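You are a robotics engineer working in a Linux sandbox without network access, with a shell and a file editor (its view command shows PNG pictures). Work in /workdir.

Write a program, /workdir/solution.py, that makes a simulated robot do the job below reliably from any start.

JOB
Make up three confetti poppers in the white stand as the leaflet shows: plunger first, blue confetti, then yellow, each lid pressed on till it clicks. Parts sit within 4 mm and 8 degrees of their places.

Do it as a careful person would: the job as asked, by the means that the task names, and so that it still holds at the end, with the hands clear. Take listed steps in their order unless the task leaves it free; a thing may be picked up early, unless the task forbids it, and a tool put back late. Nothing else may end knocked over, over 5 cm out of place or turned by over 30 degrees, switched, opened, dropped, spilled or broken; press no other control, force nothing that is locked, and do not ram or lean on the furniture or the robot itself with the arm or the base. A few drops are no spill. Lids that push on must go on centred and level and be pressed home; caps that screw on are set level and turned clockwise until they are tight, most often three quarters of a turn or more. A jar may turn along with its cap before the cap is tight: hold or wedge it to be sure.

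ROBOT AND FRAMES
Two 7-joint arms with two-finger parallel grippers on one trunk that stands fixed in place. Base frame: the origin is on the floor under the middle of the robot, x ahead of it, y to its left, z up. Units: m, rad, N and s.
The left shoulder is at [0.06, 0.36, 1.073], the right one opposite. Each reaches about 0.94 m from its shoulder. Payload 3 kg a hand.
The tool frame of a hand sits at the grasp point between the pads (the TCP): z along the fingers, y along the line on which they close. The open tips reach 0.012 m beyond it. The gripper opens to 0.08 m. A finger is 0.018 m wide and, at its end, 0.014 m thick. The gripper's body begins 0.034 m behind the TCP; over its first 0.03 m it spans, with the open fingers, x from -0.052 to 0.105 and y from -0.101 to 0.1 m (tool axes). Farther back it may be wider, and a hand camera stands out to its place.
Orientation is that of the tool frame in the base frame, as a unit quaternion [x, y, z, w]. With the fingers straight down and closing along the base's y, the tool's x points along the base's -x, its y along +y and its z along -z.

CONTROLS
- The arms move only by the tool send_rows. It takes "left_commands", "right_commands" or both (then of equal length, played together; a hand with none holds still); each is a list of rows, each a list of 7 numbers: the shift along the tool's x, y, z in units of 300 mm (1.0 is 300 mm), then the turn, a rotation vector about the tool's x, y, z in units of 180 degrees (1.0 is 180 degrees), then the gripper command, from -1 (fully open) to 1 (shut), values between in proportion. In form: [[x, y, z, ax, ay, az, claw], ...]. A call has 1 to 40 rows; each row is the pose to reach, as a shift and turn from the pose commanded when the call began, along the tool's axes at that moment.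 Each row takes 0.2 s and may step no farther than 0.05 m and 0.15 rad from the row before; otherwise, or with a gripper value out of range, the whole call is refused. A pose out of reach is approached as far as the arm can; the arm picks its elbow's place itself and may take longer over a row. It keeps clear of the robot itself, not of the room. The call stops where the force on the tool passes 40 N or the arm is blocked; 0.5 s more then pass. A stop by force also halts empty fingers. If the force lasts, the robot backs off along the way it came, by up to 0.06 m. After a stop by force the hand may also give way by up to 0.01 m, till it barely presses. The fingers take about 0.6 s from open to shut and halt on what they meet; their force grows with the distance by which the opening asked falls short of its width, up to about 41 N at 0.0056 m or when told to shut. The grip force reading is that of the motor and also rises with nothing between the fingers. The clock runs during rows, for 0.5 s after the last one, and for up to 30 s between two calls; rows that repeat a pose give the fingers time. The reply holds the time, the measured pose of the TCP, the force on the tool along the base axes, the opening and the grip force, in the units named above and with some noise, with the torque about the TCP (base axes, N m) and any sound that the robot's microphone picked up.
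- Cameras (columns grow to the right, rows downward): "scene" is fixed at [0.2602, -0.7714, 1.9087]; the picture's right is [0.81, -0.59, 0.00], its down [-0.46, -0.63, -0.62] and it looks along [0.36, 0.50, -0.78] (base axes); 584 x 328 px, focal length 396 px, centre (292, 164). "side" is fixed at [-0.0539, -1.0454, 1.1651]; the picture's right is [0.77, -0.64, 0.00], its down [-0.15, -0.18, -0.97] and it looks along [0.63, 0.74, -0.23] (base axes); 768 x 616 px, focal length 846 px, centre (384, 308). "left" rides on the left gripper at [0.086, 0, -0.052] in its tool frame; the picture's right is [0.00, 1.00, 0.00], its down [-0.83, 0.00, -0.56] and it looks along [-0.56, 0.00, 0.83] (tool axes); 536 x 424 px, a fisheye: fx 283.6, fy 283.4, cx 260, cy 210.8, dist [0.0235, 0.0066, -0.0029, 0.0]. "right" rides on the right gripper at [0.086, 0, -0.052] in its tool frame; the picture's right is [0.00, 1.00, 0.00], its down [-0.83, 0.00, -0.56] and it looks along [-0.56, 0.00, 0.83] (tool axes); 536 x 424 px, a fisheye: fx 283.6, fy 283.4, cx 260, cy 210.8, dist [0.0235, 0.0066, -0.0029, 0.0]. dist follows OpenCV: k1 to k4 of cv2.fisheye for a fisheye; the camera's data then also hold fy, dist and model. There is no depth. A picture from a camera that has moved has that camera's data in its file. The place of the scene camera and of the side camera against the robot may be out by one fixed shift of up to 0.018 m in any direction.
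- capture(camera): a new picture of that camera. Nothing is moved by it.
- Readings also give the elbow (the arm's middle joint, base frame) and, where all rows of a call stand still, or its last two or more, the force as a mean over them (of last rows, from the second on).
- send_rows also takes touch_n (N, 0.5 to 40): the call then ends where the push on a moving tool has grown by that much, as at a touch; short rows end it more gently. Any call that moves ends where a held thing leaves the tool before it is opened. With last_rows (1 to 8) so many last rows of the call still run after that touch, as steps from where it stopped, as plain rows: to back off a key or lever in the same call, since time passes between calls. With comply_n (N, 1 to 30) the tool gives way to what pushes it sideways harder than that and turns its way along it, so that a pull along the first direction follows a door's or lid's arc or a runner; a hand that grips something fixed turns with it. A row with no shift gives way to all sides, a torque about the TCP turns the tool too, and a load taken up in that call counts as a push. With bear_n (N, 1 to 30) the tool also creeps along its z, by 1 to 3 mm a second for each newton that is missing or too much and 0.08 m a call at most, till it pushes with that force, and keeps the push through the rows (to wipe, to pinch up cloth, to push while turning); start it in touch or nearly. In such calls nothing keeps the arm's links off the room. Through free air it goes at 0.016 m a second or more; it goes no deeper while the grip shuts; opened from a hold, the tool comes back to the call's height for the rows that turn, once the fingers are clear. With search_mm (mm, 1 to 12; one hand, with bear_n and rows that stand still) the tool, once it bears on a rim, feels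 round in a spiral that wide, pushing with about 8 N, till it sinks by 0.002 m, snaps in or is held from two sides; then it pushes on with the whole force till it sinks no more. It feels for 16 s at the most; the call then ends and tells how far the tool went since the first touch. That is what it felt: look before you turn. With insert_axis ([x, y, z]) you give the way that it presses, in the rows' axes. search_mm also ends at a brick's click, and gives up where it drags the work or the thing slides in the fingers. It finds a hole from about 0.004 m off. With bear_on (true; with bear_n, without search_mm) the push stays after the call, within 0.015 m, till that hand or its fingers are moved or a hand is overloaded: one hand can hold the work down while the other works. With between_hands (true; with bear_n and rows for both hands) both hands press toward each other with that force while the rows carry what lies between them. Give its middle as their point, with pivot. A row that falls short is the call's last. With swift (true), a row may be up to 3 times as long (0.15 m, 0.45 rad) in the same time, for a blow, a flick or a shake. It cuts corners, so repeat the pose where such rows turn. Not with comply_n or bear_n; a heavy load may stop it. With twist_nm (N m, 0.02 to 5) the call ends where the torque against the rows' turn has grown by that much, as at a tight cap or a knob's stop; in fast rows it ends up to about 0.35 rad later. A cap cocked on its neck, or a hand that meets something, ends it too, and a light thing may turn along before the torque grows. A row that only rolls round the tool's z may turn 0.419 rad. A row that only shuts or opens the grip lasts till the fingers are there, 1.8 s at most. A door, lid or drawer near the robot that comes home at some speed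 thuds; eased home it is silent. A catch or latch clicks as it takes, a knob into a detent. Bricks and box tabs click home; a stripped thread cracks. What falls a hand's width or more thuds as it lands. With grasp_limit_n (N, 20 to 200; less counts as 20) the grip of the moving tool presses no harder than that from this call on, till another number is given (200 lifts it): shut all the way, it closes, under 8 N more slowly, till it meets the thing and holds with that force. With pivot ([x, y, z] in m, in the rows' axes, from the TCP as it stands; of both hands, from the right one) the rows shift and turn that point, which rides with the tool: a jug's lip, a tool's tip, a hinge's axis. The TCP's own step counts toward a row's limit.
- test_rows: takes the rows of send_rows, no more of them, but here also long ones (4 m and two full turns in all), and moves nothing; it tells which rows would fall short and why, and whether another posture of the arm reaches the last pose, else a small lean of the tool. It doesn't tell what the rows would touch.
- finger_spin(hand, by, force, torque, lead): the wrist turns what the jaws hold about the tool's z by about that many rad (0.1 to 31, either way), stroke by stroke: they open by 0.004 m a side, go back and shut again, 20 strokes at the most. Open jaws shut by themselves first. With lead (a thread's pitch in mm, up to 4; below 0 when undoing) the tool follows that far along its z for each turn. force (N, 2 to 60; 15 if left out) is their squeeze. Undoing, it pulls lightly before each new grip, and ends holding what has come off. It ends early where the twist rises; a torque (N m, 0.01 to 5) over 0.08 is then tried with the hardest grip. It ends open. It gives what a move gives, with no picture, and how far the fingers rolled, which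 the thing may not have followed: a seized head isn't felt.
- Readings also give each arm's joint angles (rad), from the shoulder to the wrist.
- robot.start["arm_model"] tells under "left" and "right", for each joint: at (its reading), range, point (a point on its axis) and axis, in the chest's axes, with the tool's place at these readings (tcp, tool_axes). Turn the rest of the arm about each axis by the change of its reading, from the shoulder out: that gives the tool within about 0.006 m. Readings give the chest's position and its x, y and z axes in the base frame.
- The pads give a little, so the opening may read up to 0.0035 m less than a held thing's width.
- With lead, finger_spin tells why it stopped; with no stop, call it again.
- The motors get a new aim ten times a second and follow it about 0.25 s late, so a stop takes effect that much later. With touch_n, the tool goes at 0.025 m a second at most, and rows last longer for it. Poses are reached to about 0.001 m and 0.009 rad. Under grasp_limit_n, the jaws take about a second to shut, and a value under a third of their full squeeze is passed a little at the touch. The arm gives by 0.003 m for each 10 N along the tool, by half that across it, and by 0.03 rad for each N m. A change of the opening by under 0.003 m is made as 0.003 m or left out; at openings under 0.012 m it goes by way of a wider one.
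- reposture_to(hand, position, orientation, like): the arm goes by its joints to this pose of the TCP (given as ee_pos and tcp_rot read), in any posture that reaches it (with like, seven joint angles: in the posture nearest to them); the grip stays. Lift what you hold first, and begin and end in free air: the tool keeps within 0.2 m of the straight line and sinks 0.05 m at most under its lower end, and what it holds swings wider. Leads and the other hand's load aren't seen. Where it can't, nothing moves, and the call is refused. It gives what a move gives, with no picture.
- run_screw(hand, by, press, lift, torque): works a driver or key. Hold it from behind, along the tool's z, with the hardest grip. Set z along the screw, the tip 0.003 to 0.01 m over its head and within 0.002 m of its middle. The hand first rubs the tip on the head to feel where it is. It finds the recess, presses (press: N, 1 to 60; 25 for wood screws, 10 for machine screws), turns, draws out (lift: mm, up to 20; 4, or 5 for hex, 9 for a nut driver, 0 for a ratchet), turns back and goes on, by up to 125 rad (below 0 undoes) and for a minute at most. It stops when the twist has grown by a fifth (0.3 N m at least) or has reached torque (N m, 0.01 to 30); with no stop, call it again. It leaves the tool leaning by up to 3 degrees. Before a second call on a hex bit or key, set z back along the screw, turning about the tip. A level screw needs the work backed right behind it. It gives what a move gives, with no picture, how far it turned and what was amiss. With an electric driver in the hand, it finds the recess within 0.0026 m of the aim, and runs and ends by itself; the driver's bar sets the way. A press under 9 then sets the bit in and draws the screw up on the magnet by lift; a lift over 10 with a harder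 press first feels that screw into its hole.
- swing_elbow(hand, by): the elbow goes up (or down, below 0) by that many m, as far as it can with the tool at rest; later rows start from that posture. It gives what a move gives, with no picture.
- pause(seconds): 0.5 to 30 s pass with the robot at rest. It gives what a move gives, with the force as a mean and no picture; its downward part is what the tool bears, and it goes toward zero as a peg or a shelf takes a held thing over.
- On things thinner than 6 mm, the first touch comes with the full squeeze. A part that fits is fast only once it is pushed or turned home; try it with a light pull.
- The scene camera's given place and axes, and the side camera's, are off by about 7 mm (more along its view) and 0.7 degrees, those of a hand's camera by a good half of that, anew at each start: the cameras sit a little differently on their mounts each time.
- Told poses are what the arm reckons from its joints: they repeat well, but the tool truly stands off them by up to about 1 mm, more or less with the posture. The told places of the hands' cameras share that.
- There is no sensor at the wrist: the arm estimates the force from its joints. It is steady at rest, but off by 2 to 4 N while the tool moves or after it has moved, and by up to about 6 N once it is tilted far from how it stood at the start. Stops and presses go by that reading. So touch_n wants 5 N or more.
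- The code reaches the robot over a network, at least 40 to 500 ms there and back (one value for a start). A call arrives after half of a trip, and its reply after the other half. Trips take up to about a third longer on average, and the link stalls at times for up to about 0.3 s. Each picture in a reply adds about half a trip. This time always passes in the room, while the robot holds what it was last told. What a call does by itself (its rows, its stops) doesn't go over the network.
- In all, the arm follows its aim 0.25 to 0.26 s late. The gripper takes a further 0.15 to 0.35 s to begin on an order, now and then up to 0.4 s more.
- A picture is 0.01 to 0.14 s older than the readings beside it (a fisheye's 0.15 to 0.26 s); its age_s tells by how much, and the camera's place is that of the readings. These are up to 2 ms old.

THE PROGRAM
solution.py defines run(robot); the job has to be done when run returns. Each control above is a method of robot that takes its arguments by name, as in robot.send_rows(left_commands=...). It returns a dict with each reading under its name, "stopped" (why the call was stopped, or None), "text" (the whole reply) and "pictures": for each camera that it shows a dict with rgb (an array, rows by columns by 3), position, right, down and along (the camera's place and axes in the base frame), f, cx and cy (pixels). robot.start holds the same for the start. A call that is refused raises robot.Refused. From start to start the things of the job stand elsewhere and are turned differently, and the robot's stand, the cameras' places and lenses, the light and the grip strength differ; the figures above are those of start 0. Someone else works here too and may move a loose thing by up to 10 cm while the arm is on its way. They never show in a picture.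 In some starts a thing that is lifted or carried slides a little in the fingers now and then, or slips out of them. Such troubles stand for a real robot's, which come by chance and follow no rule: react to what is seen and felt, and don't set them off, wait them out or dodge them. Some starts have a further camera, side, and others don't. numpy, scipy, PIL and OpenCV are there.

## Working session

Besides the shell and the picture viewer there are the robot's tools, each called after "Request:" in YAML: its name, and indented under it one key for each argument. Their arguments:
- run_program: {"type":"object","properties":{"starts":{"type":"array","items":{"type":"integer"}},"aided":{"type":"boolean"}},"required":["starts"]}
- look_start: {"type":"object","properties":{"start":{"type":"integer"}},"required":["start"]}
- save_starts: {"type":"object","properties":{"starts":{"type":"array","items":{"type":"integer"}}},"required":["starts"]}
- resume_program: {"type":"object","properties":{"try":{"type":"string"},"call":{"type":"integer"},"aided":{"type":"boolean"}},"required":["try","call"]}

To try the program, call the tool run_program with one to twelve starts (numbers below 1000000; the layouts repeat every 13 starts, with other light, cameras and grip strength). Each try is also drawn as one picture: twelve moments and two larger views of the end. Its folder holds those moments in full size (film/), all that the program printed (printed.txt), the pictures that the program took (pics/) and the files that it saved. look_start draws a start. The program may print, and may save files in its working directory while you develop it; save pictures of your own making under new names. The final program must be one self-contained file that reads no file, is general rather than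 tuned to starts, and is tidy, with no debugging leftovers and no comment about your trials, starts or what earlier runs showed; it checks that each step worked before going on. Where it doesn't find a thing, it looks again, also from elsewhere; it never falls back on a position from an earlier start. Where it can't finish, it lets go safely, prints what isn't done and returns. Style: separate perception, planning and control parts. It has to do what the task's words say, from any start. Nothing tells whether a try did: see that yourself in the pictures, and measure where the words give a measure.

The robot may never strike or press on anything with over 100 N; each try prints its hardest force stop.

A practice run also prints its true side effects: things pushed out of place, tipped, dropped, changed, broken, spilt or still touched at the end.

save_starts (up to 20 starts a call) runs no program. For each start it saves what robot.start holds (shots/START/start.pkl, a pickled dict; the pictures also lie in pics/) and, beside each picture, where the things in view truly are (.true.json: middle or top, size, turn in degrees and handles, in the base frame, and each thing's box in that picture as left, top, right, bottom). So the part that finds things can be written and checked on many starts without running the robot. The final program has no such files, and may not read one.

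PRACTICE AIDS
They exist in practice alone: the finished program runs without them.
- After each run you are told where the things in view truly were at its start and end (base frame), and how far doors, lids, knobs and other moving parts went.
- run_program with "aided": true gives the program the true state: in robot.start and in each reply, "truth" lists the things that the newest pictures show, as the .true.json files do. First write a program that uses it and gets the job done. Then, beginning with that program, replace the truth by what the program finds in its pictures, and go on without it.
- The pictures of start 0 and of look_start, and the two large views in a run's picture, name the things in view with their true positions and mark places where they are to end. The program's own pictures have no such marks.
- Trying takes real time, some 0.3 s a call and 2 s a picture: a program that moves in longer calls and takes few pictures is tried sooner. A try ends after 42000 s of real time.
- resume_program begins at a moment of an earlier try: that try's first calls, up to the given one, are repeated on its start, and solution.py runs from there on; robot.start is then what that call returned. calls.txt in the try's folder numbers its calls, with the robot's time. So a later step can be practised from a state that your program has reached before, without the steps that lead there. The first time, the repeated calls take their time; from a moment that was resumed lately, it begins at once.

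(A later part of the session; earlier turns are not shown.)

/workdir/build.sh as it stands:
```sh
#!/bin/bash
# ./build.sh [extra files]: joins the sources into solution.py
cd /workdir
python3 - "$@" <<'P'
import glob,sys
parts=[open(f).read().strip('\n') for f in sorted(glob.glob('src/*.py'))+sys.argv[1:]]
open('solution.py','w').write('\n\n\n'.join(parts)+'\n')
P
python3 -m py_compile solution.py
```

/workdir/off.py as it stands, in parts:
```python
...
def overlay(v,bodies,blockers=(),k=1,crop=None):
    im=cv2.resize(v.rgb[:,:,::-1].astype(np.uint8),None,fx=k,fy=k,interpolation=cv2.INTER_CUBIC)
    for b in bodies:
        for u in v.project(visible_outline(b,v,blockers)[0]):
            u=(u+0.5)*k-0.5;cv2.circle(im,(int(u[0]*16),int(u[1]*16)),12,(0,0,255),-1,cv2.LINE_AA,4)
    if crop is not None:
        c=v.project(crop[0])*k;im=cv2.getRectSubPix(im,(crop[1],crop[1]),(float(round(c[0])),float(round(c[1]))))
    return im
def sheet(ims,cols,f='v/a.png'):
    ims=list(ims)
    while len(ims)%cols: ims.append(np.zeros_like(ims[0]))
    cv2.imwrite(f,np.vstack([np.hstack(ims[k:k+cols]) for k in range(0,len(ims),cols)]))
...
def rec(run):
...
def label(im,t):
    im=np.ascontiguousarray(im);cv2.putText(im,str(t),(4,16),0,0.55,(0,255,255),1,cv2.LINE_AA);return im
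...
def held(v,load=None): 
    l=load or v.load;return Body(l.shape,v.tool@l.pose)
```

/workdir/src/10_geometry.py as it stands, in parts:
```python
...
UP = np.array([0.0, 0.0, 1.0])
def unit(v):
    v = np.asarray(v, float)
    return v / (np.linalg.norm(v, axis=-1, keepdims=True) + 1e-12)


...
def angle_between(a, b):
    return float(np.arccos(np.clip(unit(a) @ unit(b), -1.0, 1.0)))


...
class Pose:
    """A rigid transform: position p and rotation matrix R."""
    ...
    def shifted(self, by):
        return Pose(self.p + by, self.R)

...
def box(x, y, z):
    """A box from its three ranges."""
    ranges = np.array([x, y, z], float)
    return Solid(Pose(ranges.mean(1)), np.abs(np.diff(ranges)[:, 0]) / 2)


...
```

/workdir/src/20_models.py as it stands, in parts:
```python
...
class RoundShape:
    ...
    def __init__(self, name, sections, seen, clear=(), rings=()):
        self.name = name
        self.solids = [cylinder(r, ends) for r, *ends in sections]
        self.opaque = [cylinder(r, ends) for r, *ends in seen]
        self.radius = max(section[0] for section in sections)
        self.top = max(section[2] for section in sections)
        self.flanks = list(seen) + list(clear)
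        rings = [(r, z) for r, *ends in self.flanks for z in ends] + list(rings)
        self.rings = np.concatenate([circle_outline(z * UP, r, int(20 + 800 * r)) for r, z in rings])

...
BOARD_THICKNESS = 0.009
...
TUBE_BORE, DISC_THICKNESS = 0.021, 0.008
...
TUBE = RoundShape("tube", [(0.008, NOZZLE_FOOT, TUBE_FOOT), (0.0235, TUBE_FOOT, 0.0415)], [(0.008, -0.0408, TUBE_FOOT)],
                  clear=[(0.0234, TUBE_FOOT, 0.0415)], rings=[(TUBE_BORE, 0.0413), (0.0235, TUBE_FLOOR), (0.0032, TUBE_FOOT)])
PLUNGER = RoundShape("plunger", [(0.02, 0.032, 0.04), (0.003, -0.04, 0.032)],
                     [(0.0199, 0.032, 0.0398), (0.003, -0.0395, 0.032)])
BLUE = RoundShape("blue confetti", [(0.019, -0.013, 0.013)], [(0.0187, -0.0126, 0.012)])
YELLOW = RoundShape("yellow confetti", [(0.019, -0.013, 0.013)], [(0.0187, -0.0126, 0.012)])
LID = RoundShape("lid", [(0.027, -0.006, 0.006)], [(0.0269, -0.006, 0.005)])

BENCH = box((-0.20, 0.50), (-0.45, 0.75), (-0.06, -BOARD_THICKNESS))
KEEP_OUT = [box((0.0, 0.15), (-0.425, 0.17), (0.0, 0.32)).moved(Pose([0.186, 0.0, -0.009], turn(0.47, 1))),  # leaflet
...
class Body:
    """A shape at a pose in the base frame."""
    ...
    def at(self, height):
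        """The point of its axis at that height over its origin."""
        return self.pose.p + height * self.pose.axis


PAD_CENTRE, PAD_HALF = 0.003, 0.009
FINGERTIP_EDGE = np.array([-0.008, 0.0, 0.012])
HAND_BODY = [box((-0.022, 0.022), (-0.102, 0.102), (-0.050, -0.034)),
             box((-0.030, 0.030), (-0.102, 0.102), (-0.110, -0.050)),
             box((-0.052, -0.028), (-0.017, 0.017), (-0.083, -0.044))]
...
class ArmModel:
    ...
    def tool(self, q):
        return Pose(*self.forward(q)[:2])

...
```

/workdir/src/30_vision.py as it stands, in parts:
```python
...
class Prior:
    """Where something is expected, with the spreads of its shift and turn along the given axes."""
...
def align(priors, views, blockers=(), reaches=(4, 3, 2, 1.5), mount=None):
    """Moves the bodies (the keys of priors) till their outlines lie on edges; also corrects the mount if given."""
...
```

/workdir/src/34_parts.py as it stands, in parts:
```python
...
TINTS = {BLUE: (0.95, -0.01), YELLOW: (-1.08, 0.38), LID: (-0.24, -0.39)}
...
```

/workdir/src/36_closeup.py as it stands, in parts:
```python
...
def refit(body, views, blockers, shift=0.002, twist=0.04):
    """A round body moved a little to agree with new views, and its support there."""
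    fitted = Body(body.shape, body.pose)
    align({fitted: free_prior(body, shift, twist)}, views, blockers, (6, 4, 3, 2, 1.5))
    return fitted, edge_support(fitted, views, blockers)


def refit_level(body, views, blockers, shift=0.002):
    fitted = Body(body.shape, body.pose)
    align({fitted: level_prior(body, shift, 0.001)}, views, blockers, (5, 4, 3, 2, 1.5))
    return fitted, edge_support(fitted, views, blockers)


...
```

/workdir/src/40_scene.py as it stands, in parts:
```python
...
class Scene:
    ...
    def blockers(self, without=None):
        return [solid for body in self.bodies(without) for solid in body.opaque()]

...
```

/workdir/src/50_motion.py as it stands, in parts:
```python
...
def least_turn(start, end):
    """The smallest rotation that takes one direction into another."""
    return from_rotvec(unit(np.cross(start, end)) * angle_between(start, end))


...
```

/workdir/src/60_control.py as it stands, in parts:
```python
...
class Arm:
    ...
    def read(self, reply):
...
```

```bash
cd /workdir && sed -n '/^ 96\//,/^103\//p' runs/011_start17/log.txt | grep -v "stand\|tube " | awk '{$1=$1};1' | cut -c1-80 | head -16; echo; sed -n '/^ 84\//,/^ 93\//p' runs/011_start19/log.txt | grep -v "stand\|tube " | awk '{$1=$1};1' | cut -c1-80 | head -24; grep -E "==|FAILED|  found" runs/011_start19/log.txt | sed -n '14,32p' | awk '{$1=$1};1' | cut -c1-100; cat > t_v.py <<'E'
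from off import *
ims=[]
for a in sys.argv[1:]:
    if '_' in a: R=rec(a);continue
    v=R[int(a)];ims.append(cv2.resize(label(overlay(v,[held(v)] if v.load else []),a),None,fx=0.75,fy=0.75,interpolation=cv2.INTER_AREA))
sheet(ims,4)
E
python3 t_v.py 011_start19 86 87 90 91 92 011_start20 61 62 63
```

```text
96/591 seated 0.67 0.0000 1.00
96/591 == yellow confetti 0 r w38 p30 -11/27>30/30 c0.9+0.6 True
97/596 seen 0.68 0.68 [0.8 -0.1 2.7] 2.57
98/600 seen 0.74 0.64 [1.6 -0.6 2.6] 0.34
98/603 gripped 0.0375 0.0380
99/612 fit 0.39 0.61 [-7.6 1.3 9.8] [0.0 6.2 0.0]
100/615 fit 0.46 0.68 [-7.7 1.4 10.0] [0.0 6.3 0.0]
100/615 load SLID 0.68 [-7.7 1.4 10.0] [0.0 6.3 0.0]
101/618 fit 0.60 0.60 [0.2 -0.0 0.1] [-0.0 0.1 -0.0]
101/618 load 0.60 [0.2 -0.0 0.1] [-0.0 0.0 -0.0]
102/621 fit 0.59 0.59 [0.2 0.4 0.2] [0.0 0.2 0.0]
102/621 load 0.59 [0.3 0.4 0.1] [0.0 0.1 0.0]
102/623 peck (0, 0) [0.5 -0.1 0.3] 8.00
103/629 seated 0.67 0.0000 1.00

84/494 seated 0.42 0.0020 0.22
84/494 == blue confetti 2 r w38 p40 31/41>40/40 c0.4+1.1 True
85/500 seen 0.55 0.55 [0.6 0.6 0.4] 1.70
86/504 seen 0.65 0.56 [1.0 0.3 0.4] 2.08
86/507 gripped 0.0373 0.0380
87/520 fit 0.45 0.70 [-8.7 -0.8 10.4] [0.0 -3.4 0.0]
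88/523 fit 0.53 0.81 [-8.9 -0.9 10.4] [0.0 -3.5 0.0]
88/523 load SLID 0.81 [-8.9 -0.9 10.4] [0.0 -3.5 0.0]
89/526 fit 0.70 0.70 [-0.3 0.1 -0.3] [0.0 -0.2 0.0]
89/526 load 0.70 [-0.3 0.1 -0.3] [0.0 -0.1 0.0]
90/529 fit 0.69 0.69 [-0.3 0.3 -0.2] [0.0 -0.2 0.0]
90/529 load 0.69 [-0.3 0.3 -0.2] [0.0 -0.1 0.0]
90/531 peck (0, 0) [0.2 -0.1 0.0] 8.00
90/534 TROUBLE it doesn't sit in its place
90/534 FAILED it doesn't sit in its place
101/580 again ['bl79', 'bl72', 'ye80', 'ye83', 'ye63', 'li86', 'li85', 'li86']
101/580 found blue confetti ['[-12.7 -423.8 15.5]3']
101/580 == blue confetti 2 r w38 p40 91/42>20/40 c0.9+1.2 True
102/587 seen 0.71 0.71 [-0.6 0.1 0.3] 2.44
103/591 seen 0.77 0.65 [-0.4 -0.2 -0.3] 2.27
103/594 gripped 0.0373 0.0380
104/606 fit 0.58 0.61 [1.5 -0.0 -2.5] [-0.0 -2.4 -0.0]
104/606 load 0.58 [0.9 -0.1 -2.2] [-0.0 -0.2 -0.0]
105/609 fit 0.56 0.57 [1.3 -0.4 -2.5] [0.0 -2.4 0.0]
59/331 == plunger 1 l w8 p180 -67/43>95/24 c0.4+0.5 False
62/359 == plunger 1 l w40 p-40 -10/38>140/40 c0.4+0.6 True
74/424 == plunger 2 l w8 p180 -169/33>95/24 c1.5+0.5 False
77/453 == plunger 2 l w40 p-40 -10/38>120/40 c0.4+0.5 True
84/494 == blue confetti 2 r w38 p40 31/41>40/40 c0.4+1.1 True
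90/534 FAILED it doesn't sit in its place
101/580 found blue confetti ['[-12.7 -423.8 15.5]3']
101/580 == blue confetti 2 r w38 p40 91/42>20/40 c0.9+1.2 True
106/619 FAILED it doesn't sit in its place
117/665 found blue confetti ['[-13.4 -427.2 12.2]3']
117/665 == blue confetti 2 r w38 p20 -91/18>40/20 c1.7+0.7 False
120/695 == blue confetti 2 l w38 p30 20/30>-70/30 c0.5+0.5 True
139/807 FAILED it doesn't go in
150/852 found blue confetti ['[-100.8 -0.9 13.3]2']
150/852 found blue confetti []
154/875 == blue confetti 2 l w38 p20 -80/20>-10/20 c1.5+0.6 True
173/991 FAILED it doesn't go in
184/1033 found blue confetti ['[-101.5 0.5 16.5]7']
184/1033 == blue confetti 1 l w38 p20 -70/22>-30/20 c1.6+0.7 True
```

View /workdir/v/a.png

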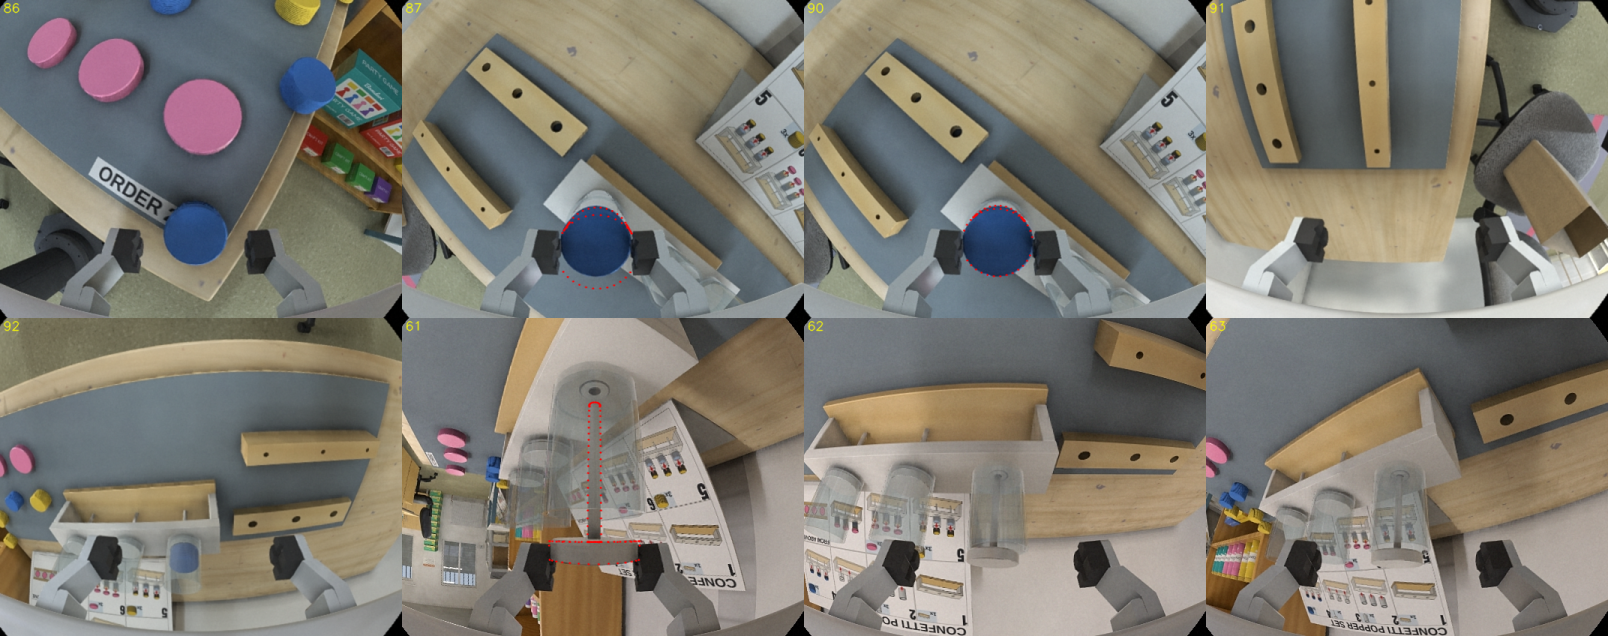

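```bash
cd /workdir
python3 - <<'P'
def sub(f,a,b,n=1):
    s=open(f).read();assert a in s,(f,a);open(f,'w').write(s.replace(a,b,n))
sub('src/20_models.py','''BENCH = box(''','''# The tilts at which the parts rest on level ground.
PLUNGER_LEAN = np.arctan2(2 * PLUNGER.top - DISC_THICKNESS, PLUNGER.radius - 0.003)
RESTING_TILTS = {TUBE: (0.0, np.pi / 2, np.pi), PLUNGER: (PLUNGER_LEAN, np.pi), BLUE: (0.0, np.pi / 2),
                 YELLOW: (0.0, np.pi / 2), LID: (0.0, np.pi)}

BENCH = box(''')
sub('src/20_models.py','''        self.top = max(section[2] for section in sections)
''','''        self.top = max(section[2] for section in sections)
        self.sections = sections
''')
sub('src/20_models.py','''        return self.pose.p + height * self.pose.axis
''','''        return self.pose.p + height * self.pose.axis

    def lowest(self):
        """The height of a round body's lowest point."""
        slant = np.hypot(*self.pose.axis[:2])
        return min(self.at(z)[2] - radius * slant for radius, *ends in self.shape.sections for z in ends)
''')
sub('src/36_closeup.py','''def refit_level(''','''def rested(body, board):
    """The body set exactly at rest on the board or the bench, if it nearly is so; otherwise None."""
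    axis = body.pose.axis
    tilt = min(RESTING_TILTS[body.shape], key=lambda tilt: abs(tilt - angle_between(axis, UP)))
    level = np.sin(tilt) * unit(axis * [1, 1, 0]) + np.cos(tilt) * UP
    pose = Pose(body.pose.p, least_turn(axis, level) @ body.pose.R)
    gap = min(board.pose.p[2] - np.array([0.0, BOARD_THICKNESS]) - Body(body.shape, pose).lowest(), key=abs)
    if abs(gap) < 0.004 and angle_between(axis, level) < (0.12 if body.shape in TINTS else 0.06):
        return Body(body.shape, pose.shifted(gap * UP))
    return None


def sight_part(part, views, board, blockers):
    """A loose part where close views show it; what rests on level ground keeps that height and tilt."""
    seen = rested(part, board)
    if seen is None:
        return refit(part, views, blockers)[0]
    align({seen: Prior(seen.pose, [0.003, 0.003, 5e-5], [1e-3, 1e-3, 0.04])}, views, blockers, (6, 4, 3, 2, 1.5))
    return seen


def refit_level(''')
P
./build.sh; cat > t_pick.py <<'E'
from off import *
import collections
E=collections.defaultdict(list)
for run in sys.argv[1:]:
    R=rec(run)
    for l in R.log:
        if 'gripped' not in l: continue
        k=int(l.split('/')[0]);V=[R[k-1],R[k]];sc=V[1].scene;tr=R.raw[k]['truth']
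        part=min(sc.loose,key=lambda p:np.linalg.norm(p.pose.p-(V[1].tool.p-0.03*UP)))
        t=min(tr,key=lambda t:np.linalg.norm(t['centre']-part.pose.p));c=np.array(t['centre'])
        a=refit(part,V,sc.blockers(part))[0];b=sight_part(part,V,sc.board,sc.blockers(part))
        tl=lambda x:np.degrees(np.arccos(abs(x.pose.axis[2])))-min(t['tilt'],180-t['tilt'])
        snap=rested(part,sc.board) is not None
        E[part.shape.name[:4],snap].append([np.append((x.pose.p-c)*1e3,tl(x)) for x in (part,a,b)])
        if not snap and t['tilt'] in(0,77,90) and c[2]<0.792 or snap and t['tilt'] not in (0,77,90): print(run,k,part.shape.name,snap,t['tilt'],c,E[part.shape.name[:4],snap][-1][0].round(1))
for k,v in sorted(E.items()):
    v=np.array(v);print(k,len(v),*[f"{n} z{v[:,j,2].mean():.1f}±{v[:,j,2].std():.1f} xy{np.sqrt((v[:,j,:2]**2).sum(1).mean()):.1f} t{np.sqrt((v[:,j,3]**2).mean()):.1f} |" for j,n in enumerate(('survey','refit','snap'))])
E
export OMP_NUM_THREADS=1; python3 t_pick.py 011_start{17,18,19,20,21,22}
```

```text
011_start19 49 tube True 91 [0.649 0.161 0.772] [ 0.4 -0.7  0.   1. ]
011_start19 186 blue confetti False 0 [0.649 0.07  0.762] [-1.3  0.7  2.9  7.3]
011_start21 60 tube True 91 [0.65  0.094 0.772] [-1.9  1.1 -1.1  0.7]
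('blue', False) 1 survey z2.9±0.0 xy1.5 t7.3 | refit z-0.1±0.0 xy1.1 t1.8 | snap z-0.1±0.0 xy1.1 t1.8 |
('blue', True) 20 survey z-0.8±0.6 xy1.7 t1.9 | refit z0.0±1.2 xy1.6 t2.5 | snap z-0.4±0.5 xy1.7 t0.0 |
('lid', True) 16 survey z-0.4±1.2 xy1.8 t0.8 | refit z-0.5±0.9 xy1.6 t0.7 | snap z-0.3±0.6 xy1.5 t0.0 |
('plun', False) 5 survey z0.6±0.2 xy1.6 t0.4 | refit z0.9±1.0 xy1.0 t1.0 | snap z0.9±1.0 xy1.0 t1.0 |
('plun', True) 23 survey z-0.0±0.7 xy1.2 t0.6 | refit z0.6±0.8 xy1.1 t0.9 | snap z-0.2±0.7 xy1.1 t0.3 |
('tube', True) 21 survey z0.5±0.8 xy1.0 t0.3 | refit z0.4±0.6 xy0.9 t0.3 | snap z-0.0±0.8 xy1.0 t0.3 |
('yell', True) 15 survey z-0.4±0.9 xy1.8 t2.1 | refit z1.5±1.2 xy1.5 t2.7 | snap z-0.3±0.6 xy1.5 t0.0 |
```

```bash
cd /workdir && wc -l src/*.py && cat build.sh && cat ex/dev.py ex/x1.py
```

```text
   14 src/00_head.py
  149 src/10_geometry.py
  165 src/20_models.py
  177 src/30_vision.py
   81 src/32_fixtures.py
  151 src/34_parts.py
   74 src/36_closeup.py
   69 src/40_scene.py
  140 src/50_motion.py
  163 src/52_grasp.py
  151 src/60_control.py
  300 src/70_job.py
 1634 total
#!/bin/bash
# ./build.sh [extra files]: joins the sources into solution.py
cd /workdir
python3 - "$@" <<'P'
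import glob,sys
parts=[open(f).read().strip('\n') for f in sorted(glob.glob('src/*.py'))+sys.argv[1:]]
open('solution.py','w').write('\n\n\n'.join(parts)+'\n')
P
python3 -m py_compile solution.py
import pickle,time,traceback
REC=dict(views=[],log=[]);JOB=[]
def fmt(x):
    if isinstance(x,np.ndarray): return '['+' '.join(f'{v:.1f}' for v in x.ravel())+']'
    if isinstance(x,(float,np.floating)): return f'{x:.4f}' if abs(x)<0.09 else f'{x:.2f}'
    return str(x)
def log(*a): REC['log'].append(f"{len(REC['views'])-1:3d}/{NCALL[0]} "+' '.join(fmt(x) for x in a))
def desc(t):
    if t is None: return 'None'
    def az(T): return f'{np.degrees(np.arctan2(T.R[1,0],T.R[0,0])):.0f}/{np.degrees(np.arccos(-T.axis[2])):.0f}'
    return f'{t.arm.name[0]} w{t.grip.width*1e3:.0f} p{np.degrees(np.arctan2(t.grip.hold.R[2,0],-t.grip.hold.R[2,2])):.0f} {az(t.pick.tool)}>{az(t.place.tool)} c{t.pick.cost:.1f}+{t.place.cost:.1f}'
def pr(p): return (p.p.copy(),p.R.copy())
_look=Arm.look
def look(self):
    v=_look(self);sc=JOB[0].scene
    REC['views'].append(dict(jpg=cv2.imencode('.png',v.rgb.astype(np.uint8))[1],position=v.told.p,right=v.told.R[:,0],down=v.told.R[:,1],along=v.told.R[:,2],f=v.focal[0],fy=v.focal[1],cx=v.centre[0],cy=v.centre[1],dist=v.lens[:4][::-1],tool=pr(v.tool),opening=v.opening,
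      arm=self.name,load=self.load and (self.load.shape.name,pr(self.load.pose)),board=pr(sc.board.pose),stand=pr(sc.stand.pose),loose=[(b.shape.name,pr(b.pose)) for b in sc.loose],poppers=[[x.name for x in p] for p in sc.poppers],joints=self.joints,force=self.force,clock=self.clock,truth=TRUTH[0]))
    return v
Arm.look=look
NCALL=[0];TRUTH=[None]
class Counted:
    def __init__(s,r): s.r=r;s.start=r.start;s.Refused=r.Refused
    def __getattr__(s,n):
        f=getattr(s.r,n)
        def g(**k):
            NCALL[0]+=1;r=f(**k)
            if n=='capture': TRUTH[0]=r.get('truth')
            return r
        return g
_read=Arm.read
def read(self,reply):
    self.clock=reply.get('clock')
    if reply.get('stopped'): log('   STOP',reply['stopped'].replace('the force on the tool changed by as much as was asked','touch').split('; the commanded')[0].split('hand): ')[-1])
    if reply.get('heard'): log('   HEARD',reply['heard'])
    return _read(self,reply)
Arm.read=read
def dump():
    if JOB: REC['mounts']={a.name:(pr(a.mount.pose),a.mount.white) for a in JOB[0].arms}
    pickle.dump(REC,open('rec.pkl','wb'));open('log.txt','w').write('\n'.join(REC['log'])+'\n')
def run(robot):
    try:
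        job=Job(Counted(robot));JOB.append(job);job.work()
    except Exception: log(traceback.format_exc()[-900:])
    dump()
```

```bash
cd /workdir && cat src/70_job.py
```

```text
# ---------------------------------------------------------------- the job: looking round

# Camera places over the board (x, y, height) with the hand's azimuth and pitch in degrees.
SURVEY = {"left": [((-0.07, 0.16, 0.28), -90, 0), ((-0.17, 0.05, 0.29), 175, 0), ((-0.17, 0.42, 0.27), 180, 0),
                   ((-0.04, 0.58, 0.27), 90, 5), ((0.07, 0.46, 0.28), 5, 25), ((0.07, 0.25, 0.28), -10, 25),
                   ((0.02, 0.02, 0.29), -25, 30)],
          "right": [((-0.17, -0.28, 0.28), 180, 0), ((-0.06, -0.42, 0.28), -90, 5), ((0.04, -0.33, 0.28), 5, 25),
                    ((0.0, -0.10, 0.29), 25, 30)]}
SURVEY_SHIFTS = [(0.0, 0.0, 0.0), (-0.03, -0.07, 0.02), (-0.02, 0.07, -0.02)]
STAND_VIEWS = [(-30, 45), (-90, 15), (-150, -25), (180, 0), (120, -25), (90, 10)]
PRESENT = {TUBE: 0.22, PLUNGER: 0.33, BLUE: 0.38, YELLOW: 0.38, LID: 0.38, STAND: 0.2}


class Lookout:
    """Moves the hand cameras about and keeps the scene up to date."""

    def __init__(self, robot, arms):
        self.arms = arms
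        board = find_board([View(robot.start["pictures"][arm.name], arm.mount, arm.pose, arm.opening) for arm in arms])
        self.scene = Scene(board, Body(STAND, board.pose))
        self.rounds = itertools.cycle(SURVEY_SHIFTS)

    def park(self, but=None):
        for arm in self.arms:
            home = Pose([0.42, 0.45 * arm.model.side, 1.08], hand_axes(np.pi, 0.0))
            if arm is not but and np.linalg.norm(arm.pose.p - home.p) > 0.02 and not arm.go(home, self.scene.traffic()):
                raise StepFailed(f"the {arm.name} arm has no clear way back")

    def tour(self, arm, poses):
        """Yields a picture from each of the poses that the arm can get to."""
        self.park(but=arm)
        arm.set_opening(FULL_OPENING)
        for pose in poses:
            if arm.go(pose, self.scene.traffic()):
                yield arm.look()

    def survey(self, arm, shift):
        board = self.scene.board.pose
        return list(self.tour(arm, [viewpoint(board.apply(eye) + shift, *angles) for eye, *angles in SURVEY[arm.name]]))

    def circle_stand(self, arm):
        side = arm.model.side
        top = self.scene.stand.pose.apply([0.0, 0.05 * side, STAND_HEIGHT])
        return list(self.tour(arm, [view_of(top, 0.2, side * azimuth, pitch) for azimuth, pitch in STAND_VIEWS]))

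    def get_bearings(self):
        """Finds the board and the stand, calibrates both cameras on them, and finds the loose parts."""
        scene, (left, right), shift = self.scene, self.arms, next(self.rounds)
        views = {left: self.survey(left, shift)}
        board = settle(scene.board, views[left])
        stand = scene.stand = find_stand(views[left], board)
        views[left] += self.circle_stand(left)
        views[right] = self.circle_stand(right) + self.survey(right, shift)
        align({body: level_prior(body) for body in (board, stand)}, views[left], (), (8, 8, 6, 5, 4, 3, 2, 2, 1.5), left.mount)
        copies = [Body(body.shape, body.pose) for body in (board, stand)]
        for spread, reaches in ((2e-5, (14, 12, 10, 8, 6, 5, 4, 3)), (1e-3, (3, 2, 2, 1.5))):
            align({body: Prior(body.pose, spread, 2 * spread) for body in copies}, views[right], (), reaches, right.mount)
        for arm in self.arms:
            arm.mount.white = white_of(stand, views[arm])
        log('bearings', [f'{edge_support(b, views[a]):.2f}' for a in self.arms for b in (board, stand)], stand.pose.p * 1e3)
        self.search(views[left] + views[right])

    def search(self, views):
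        """Looks in the views for the parts that aren't accounted for: on the bench, then on top of the stand."""
        scene = self.scene
        x, y, _ = scene.board.pose.local(scene.stand.pose.p)
        for shape in (BLUE, YELLOW, LID, PLUNGER, TUBE):
            for area, above in ((SEARCH_AREA, 0.0), (((x - 0.07, x + 0.07), (y - 0.16, y + 0.16)), 0.15)):
                if scene.missing(shape):
                    found = find_parts(shape, scene.missing(shape), views, scene.board, scene.bodies()[1:], area, above)
                    scene.loose += found
                    log('  found', shape.name, [fmt(scene.board.pose.local(b.pose.p) * 1e3) + f'{np.degrees(np.arccos(b.pose.axis[2])):.0f}' for b in found])

    def look_again(self):
        """A new survey, from other places than the last: follows the stand and the parts to where they are now."""
        scene, shift = self.scene, next(self.rounds)
        views = [view for arm in self.arms for view in self.survey(arm, shift)]
        near = witnesses(scene.stand.at(STAND_HEIGHT), views)
        scene.stand, support = refit_level(scene.stand, near, scene.blockers(scene.stand))
        log('  stand', support, scene.stand.pose.p * 1e3)
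        if support < 1.5 * PRESENT[STAND]:
            scene.stand = find_stand(views, scene.board)
        fits = [refit(part, witnesses(part.pose.p, views), scene.blockers(part)) for part in scene.loose]
        log('  again', [f'{p.shape.name[:2]}{s*100:.0f}' for p, s in fits])
        scene.loose = [part for part, support in fits if support > SEARCHES[part.shape][3] + 0.1]
        self.search(views)

    def shows_seated(self, arm, shape, hole):
        """Looks whether a part of that shape sits in its place at the hole; if it doesn't seem to, looks once more."""
        scene = self.scene
        if shape in TINTS:
            height, distance, angles = TUBE_RIM, 0.15, [(-35, 20), (-70, 15), (0, 25), (-90, 10)]
        else:
            height, distance, angles = TUBE_FOOT, 0.2, [(180, -20), (150, -20), (165, -15), (135, -20)]
        poses = (view_of(scene.seat(hole, height).p, distance, arm.model.side * azimuth, pitch) for azimuth, pitch in angles)
        views = []
        for view in itertools.islice(self.tour(arm, poses), 2):
            views.append(view)
            if is_seated(Body(shape, scene.seat(hole, SEATS[shape])), views, scene.blockers()):
                return True
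        return False


# ---------------------------------------------------------------- the job: handling

ATTEMPTS = 5
PECK_STEPS = {TUBE: 0.0015, PLUNGER: 0.0008, BLUE: 0.002, YELLOW: 0.002, LID: 0.0015}
PECKS = sorted(itertools.product(range(-3, 4), range(-1, 2)), key=lambda step: np.hypot(step[0] / 1.7, step[1]))[:13]


class Job:
    def __init__(self, robot):
        self.arms = [Arm(robot, name) for name in SIDES]
        self.lookout = Lookout(robot, self.arms)
        self.scene = self.lookout.scene
        self.clicked = set()
        self.gripped = None

    def take(self, part, transfer):
        """Comes down on a part, correcting by two close looks, grips it and lifts it clear."""
        arm, pick, scene = transfer.arm, transfer.pick, self.scene
        self.lookout.park(but=arm)
        arm.set_opening(FULL_OPENING)
        arm.travel(pick.posture, scene.traffic())
        held, views = Body(part.shape, transfer.grip.hold.inverse()), []
        for above in (0.03, 0.0):
            views.append(arm.look())
            seen, support = refit(part, views, scene.blockers(part))
            latest = edge_support(seen, views[-1:], scene.blockers(part))
            log('  seen', support, latest, (seen.pose.p - part.pose.p) * 1e3, np.degrees(angle_between(seen.pose.axis, part.pose.axis)))
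            if latest < PRESENT[part.shape]:
                raise StepFailed("it is no longer where it was seen")
            if above:
                arm.set_opening(pick.opening)
            arm.approach(aimed(pick.tool, held, seen.pose).shifted(above * UP))
        arm.grasp(held, transfer.grip.width)
        self.gripped = held
        scene.loose.remove(part)
        arm.withdraw(scene.skyline())

    def watch_load(self, arm):
        """A new view, in which the held part is found anew; a second view has to bear out that it has slid."""
        view = arm.look()
        load, support, slid = fit_load(self.gripped, [view])
        if slid or support < PRESENT[load.shape]:
            arm.slide(arm.pose.shifted(0.01 * UP))
            first, view = view, arm.look()
            load, support, slid = fit_load(self.gripped, [first, view])
        log('  load', 'SLID' if slid else '', support, (load.pose.p - self.gripped.pose.p) * 1e3, np.degrees(to_rotvec(least_turn(self.gripped.pose.axis, load.pose.axis))))
        if support < PRESENT[load.shape]:
            raise StepFailed("it can't be made out between the fingers")
        if slid:
            self.gripped = load
        arm.load = load
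        return view

    def set_down(self, arm, stance):
        """Lowers the held part till it bears, and lets go."""
        scene, goal = self.scene, stance.part.pose
        arm.withdraw(scene.skyline())
        arm.travel(stance.posture, scene.traffic())
        load = arm.load = fit_load(self.gripped, [arm.look()])[0]
        arm.approach(aimed(stance.tool, load, goal.shifted(0.008 * UP)))
        arm.feel(aimed(stance.tool, load, goal.shifted(-0.002 * UP)), 0.005)
        log('  set down', ((arm.pose @ load.pose).p - goal.p) * 1e3, arm.force)
        arm.release()
        scene.loose.append(Body(load.shape, goal))
        arm.withdraw(scene.skyline())

    def sight_mouth(self, arm, hole):
        """Where the held part is to be let go, from a view that shows both it and the opening that it goes into."""
        view, scene, shape = self.watch_load(arm), self.scene, arm.load.shape
        held = Body(shape, arm.pose @ arm.load.pose).opaque()
        stand, support = refit_level(scene.stand, [view], held + scene.blockers(scene.stand))
        tube = Body(TUBE, Scene(scene.board, stand).seat(hole))
        log('    stand', support, (tube.pose.p - scene.seat(hole).p) * 1e3)
        if shape is not TUBE:
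            tube, tube_support = refit(tube, [view], held + scene.blockers(), 0.001, 0.01)
            support = max(support, tube_support)
            log('    tube', tube_support, (tube.at(MOUTHS[shape]) - scene.seat(hole, MOUTHS[shape]).p) * 1e3)
        if support < PRESENT[STAND]:
            raise StepFailed("the stand is no longer where it was seen")
        goal = scene.seat(hole, RELEASES[shape])
        return goal.shifted(tube.at(MOUTHS[shape]) - scene.seat(hole, MOUTHS[shape]).p)

    def enter(self, arm, stance, hole):
        """Brings the held part into its opening; where it meets the edge instead, tries beside that spot."""
        shape = arm.load.shape
        depth = MOUTHS[shape] + shape.top - RELEASES[shape]
        arm.travel(stance.posture, self.scene.traffic())
        for above in (0.012, 0.003):
            goal = self.sight_mouth(arm, hole)
            arm.approach(aimed(stance.tool, arm.load, goal.shifted((depth + above) * UP)))
        for peck in PECKS:
            goal = self.sight_mouth(arm, hole)
            along = unit((goal.p - arm.pose.apply(CAMERA_IN_TOOL)) * [1, 1, 0])
            aside = PECK_STEPS[shape] * (peck[0] * along + peck[1] * np.cross(UP, along))
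            tool = aimed(stance.tool, arm.load, goal.shifted(aside))
            arm.feel(tool.shifted((depth + 0.002) * UP), 0.01)
            arm.feel(tool.shifted(-0.002 * UP) if shape is TUBE else tool, 0.005)
            short = arm.pose.p[2] - tool.p[2]
            log('  peck', peck, (arm.pose.p - tool.p) * 1e3, depth * 1e3)
            if short < 0.4 * depth:
                return tool
            arm.slide(arm.pose.shifted((depth + 0.003 - short) * UP), 0.02)
        raise StepFailed("it doesn't go in")

    def insert(self, arm, stance, hole):
        shape, scene = arm.load.shape, self.scene
        tool = self.enter(arm, stance, hole)
        if shape is LID and arm.press(9.0, tool.p[2] - 0.003):
            self.clicked.add(hole)
        arm.release()
        popper = scene.poppers[hole]
        popper.append(shape)
        arm.withdraw(scene.skyline())
        if not self.lookout.shows_seated(arm, shape, hole):
            popper.pop()
            raise StepFailed("it doesn't sit in its place")

    def press_lid(self, hole):
        """Presses a lid home at its middle with the closed fingertips."""
        scene = self.scene
        top = scene.seat(hole, SEATS[LID] + LID.top).p
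        for arm, (azimuth, pitch) in itertools.product(self.arms[::-1], ((35, 20), (70, 20), (20, 30), (50, 35))):
            axes = hand_axes(np.radians(-arm.model.side * azimuth), np.radians(pitch))
            tool = Pose(top - axes @ FINGERTIP_EDGE, axes)
            self.lookout.park(but=arm)
            if arm.go(tool.shifted(0.03 * UP), scene.traffic()):
                arm.set_opening(0.0)
                arm.feel(tool.shifted(0.003 * UP))
                clicked = arm.press(32.0, tool.p[2] - 0.008)
                arm.withdraw(scene.skyline())
                if not clicked:
                    raise StepFailed("it didn't click")
                return self.clicked.add(hole)
        raise StepFailed("it is out of reach")

    def transfer(self, shape, hole):
        """One transfer: a part goes into its place, or to where it can be gripped better."""
        scene = self.scene
        parts = [part for part in scene.loose if part.shape is shape]
        parts = [part for part in parts if scene.is_on_stand(part)] or parts
        if not parts:
            raise StepFailed("none is to be seen")
        part, transfer, fitting = plan_step(self.arms, scene, parts, hole)
        log('==', shape.name, hole, desc(transfer), fitting)
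        if transfer is None:
            raise StepFailed("none lies where it can be gripped")
        arm, stance = transfer.arm, transfer.pick
        try:
            self.take(part, transfer)
            stance = transfer.place
            if fitting:
                self.insert(arm, stance, hole)
            else:
                self.set_down(arm, stance)
        except StepFailed as trouble:
            log('  TROUBLE', trouble)
            scene.setbacks.append(stance.tool)
            if arm.load:
                self.set_down(arm, transfer.pick)
            raise

    def recover(self, shape):
        """Gets the hands clear and finds out where everything is now; a lost part may have fallen into place."""
        scene = self.scene
        for arm in self.arms:
            if arm.claw == 1.0:
                arm.release()
            arm.withdraw(scene.skyline())
        self.lookout.look_again()
        for hole, popper in enumerate(scene.poppers):
            if scene.missing(shape) and self.is_due(shape, hole):
                if self.lookout.shows_seated(self.arms[shape in TINTS], shape, hole):
                    popper.append(shape)

    def is_due(self, shape, hole):
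        return len(self.scene.poppers[hole]) == ASSEMBLY.index(shape)

    def fit(self, shape, hole):
        """Gets a part of that shape into its place at the hole, with a few attempts."""
        for _ in range(ATTEMPTS):
            try:
                if self.is_due(shape, hole):
                    self.transfer(shape, hole)
                if LID in self.scene.poppers[hole] and hole not in self.clicked:
                    self.press_lid(hole)
            except StepFailed as trouble:
                print(f"{shape.name} for popper {hole + 1}: {trouble}; looking again")
                log('  FAILED', trouble)
                self.recover(shape)

    def work(self):
        self.lookout.get_bearings()
        for shape in ASSEMBLY:
            for hole in 2 * ((2, 1, 0) if shape in TINTS else (0, 1, 2)):
                self.fit(shape, hole)
        self.lookout.park()
        log('END', [len(p) for p in self.scene.poppers], self.clicked)
```

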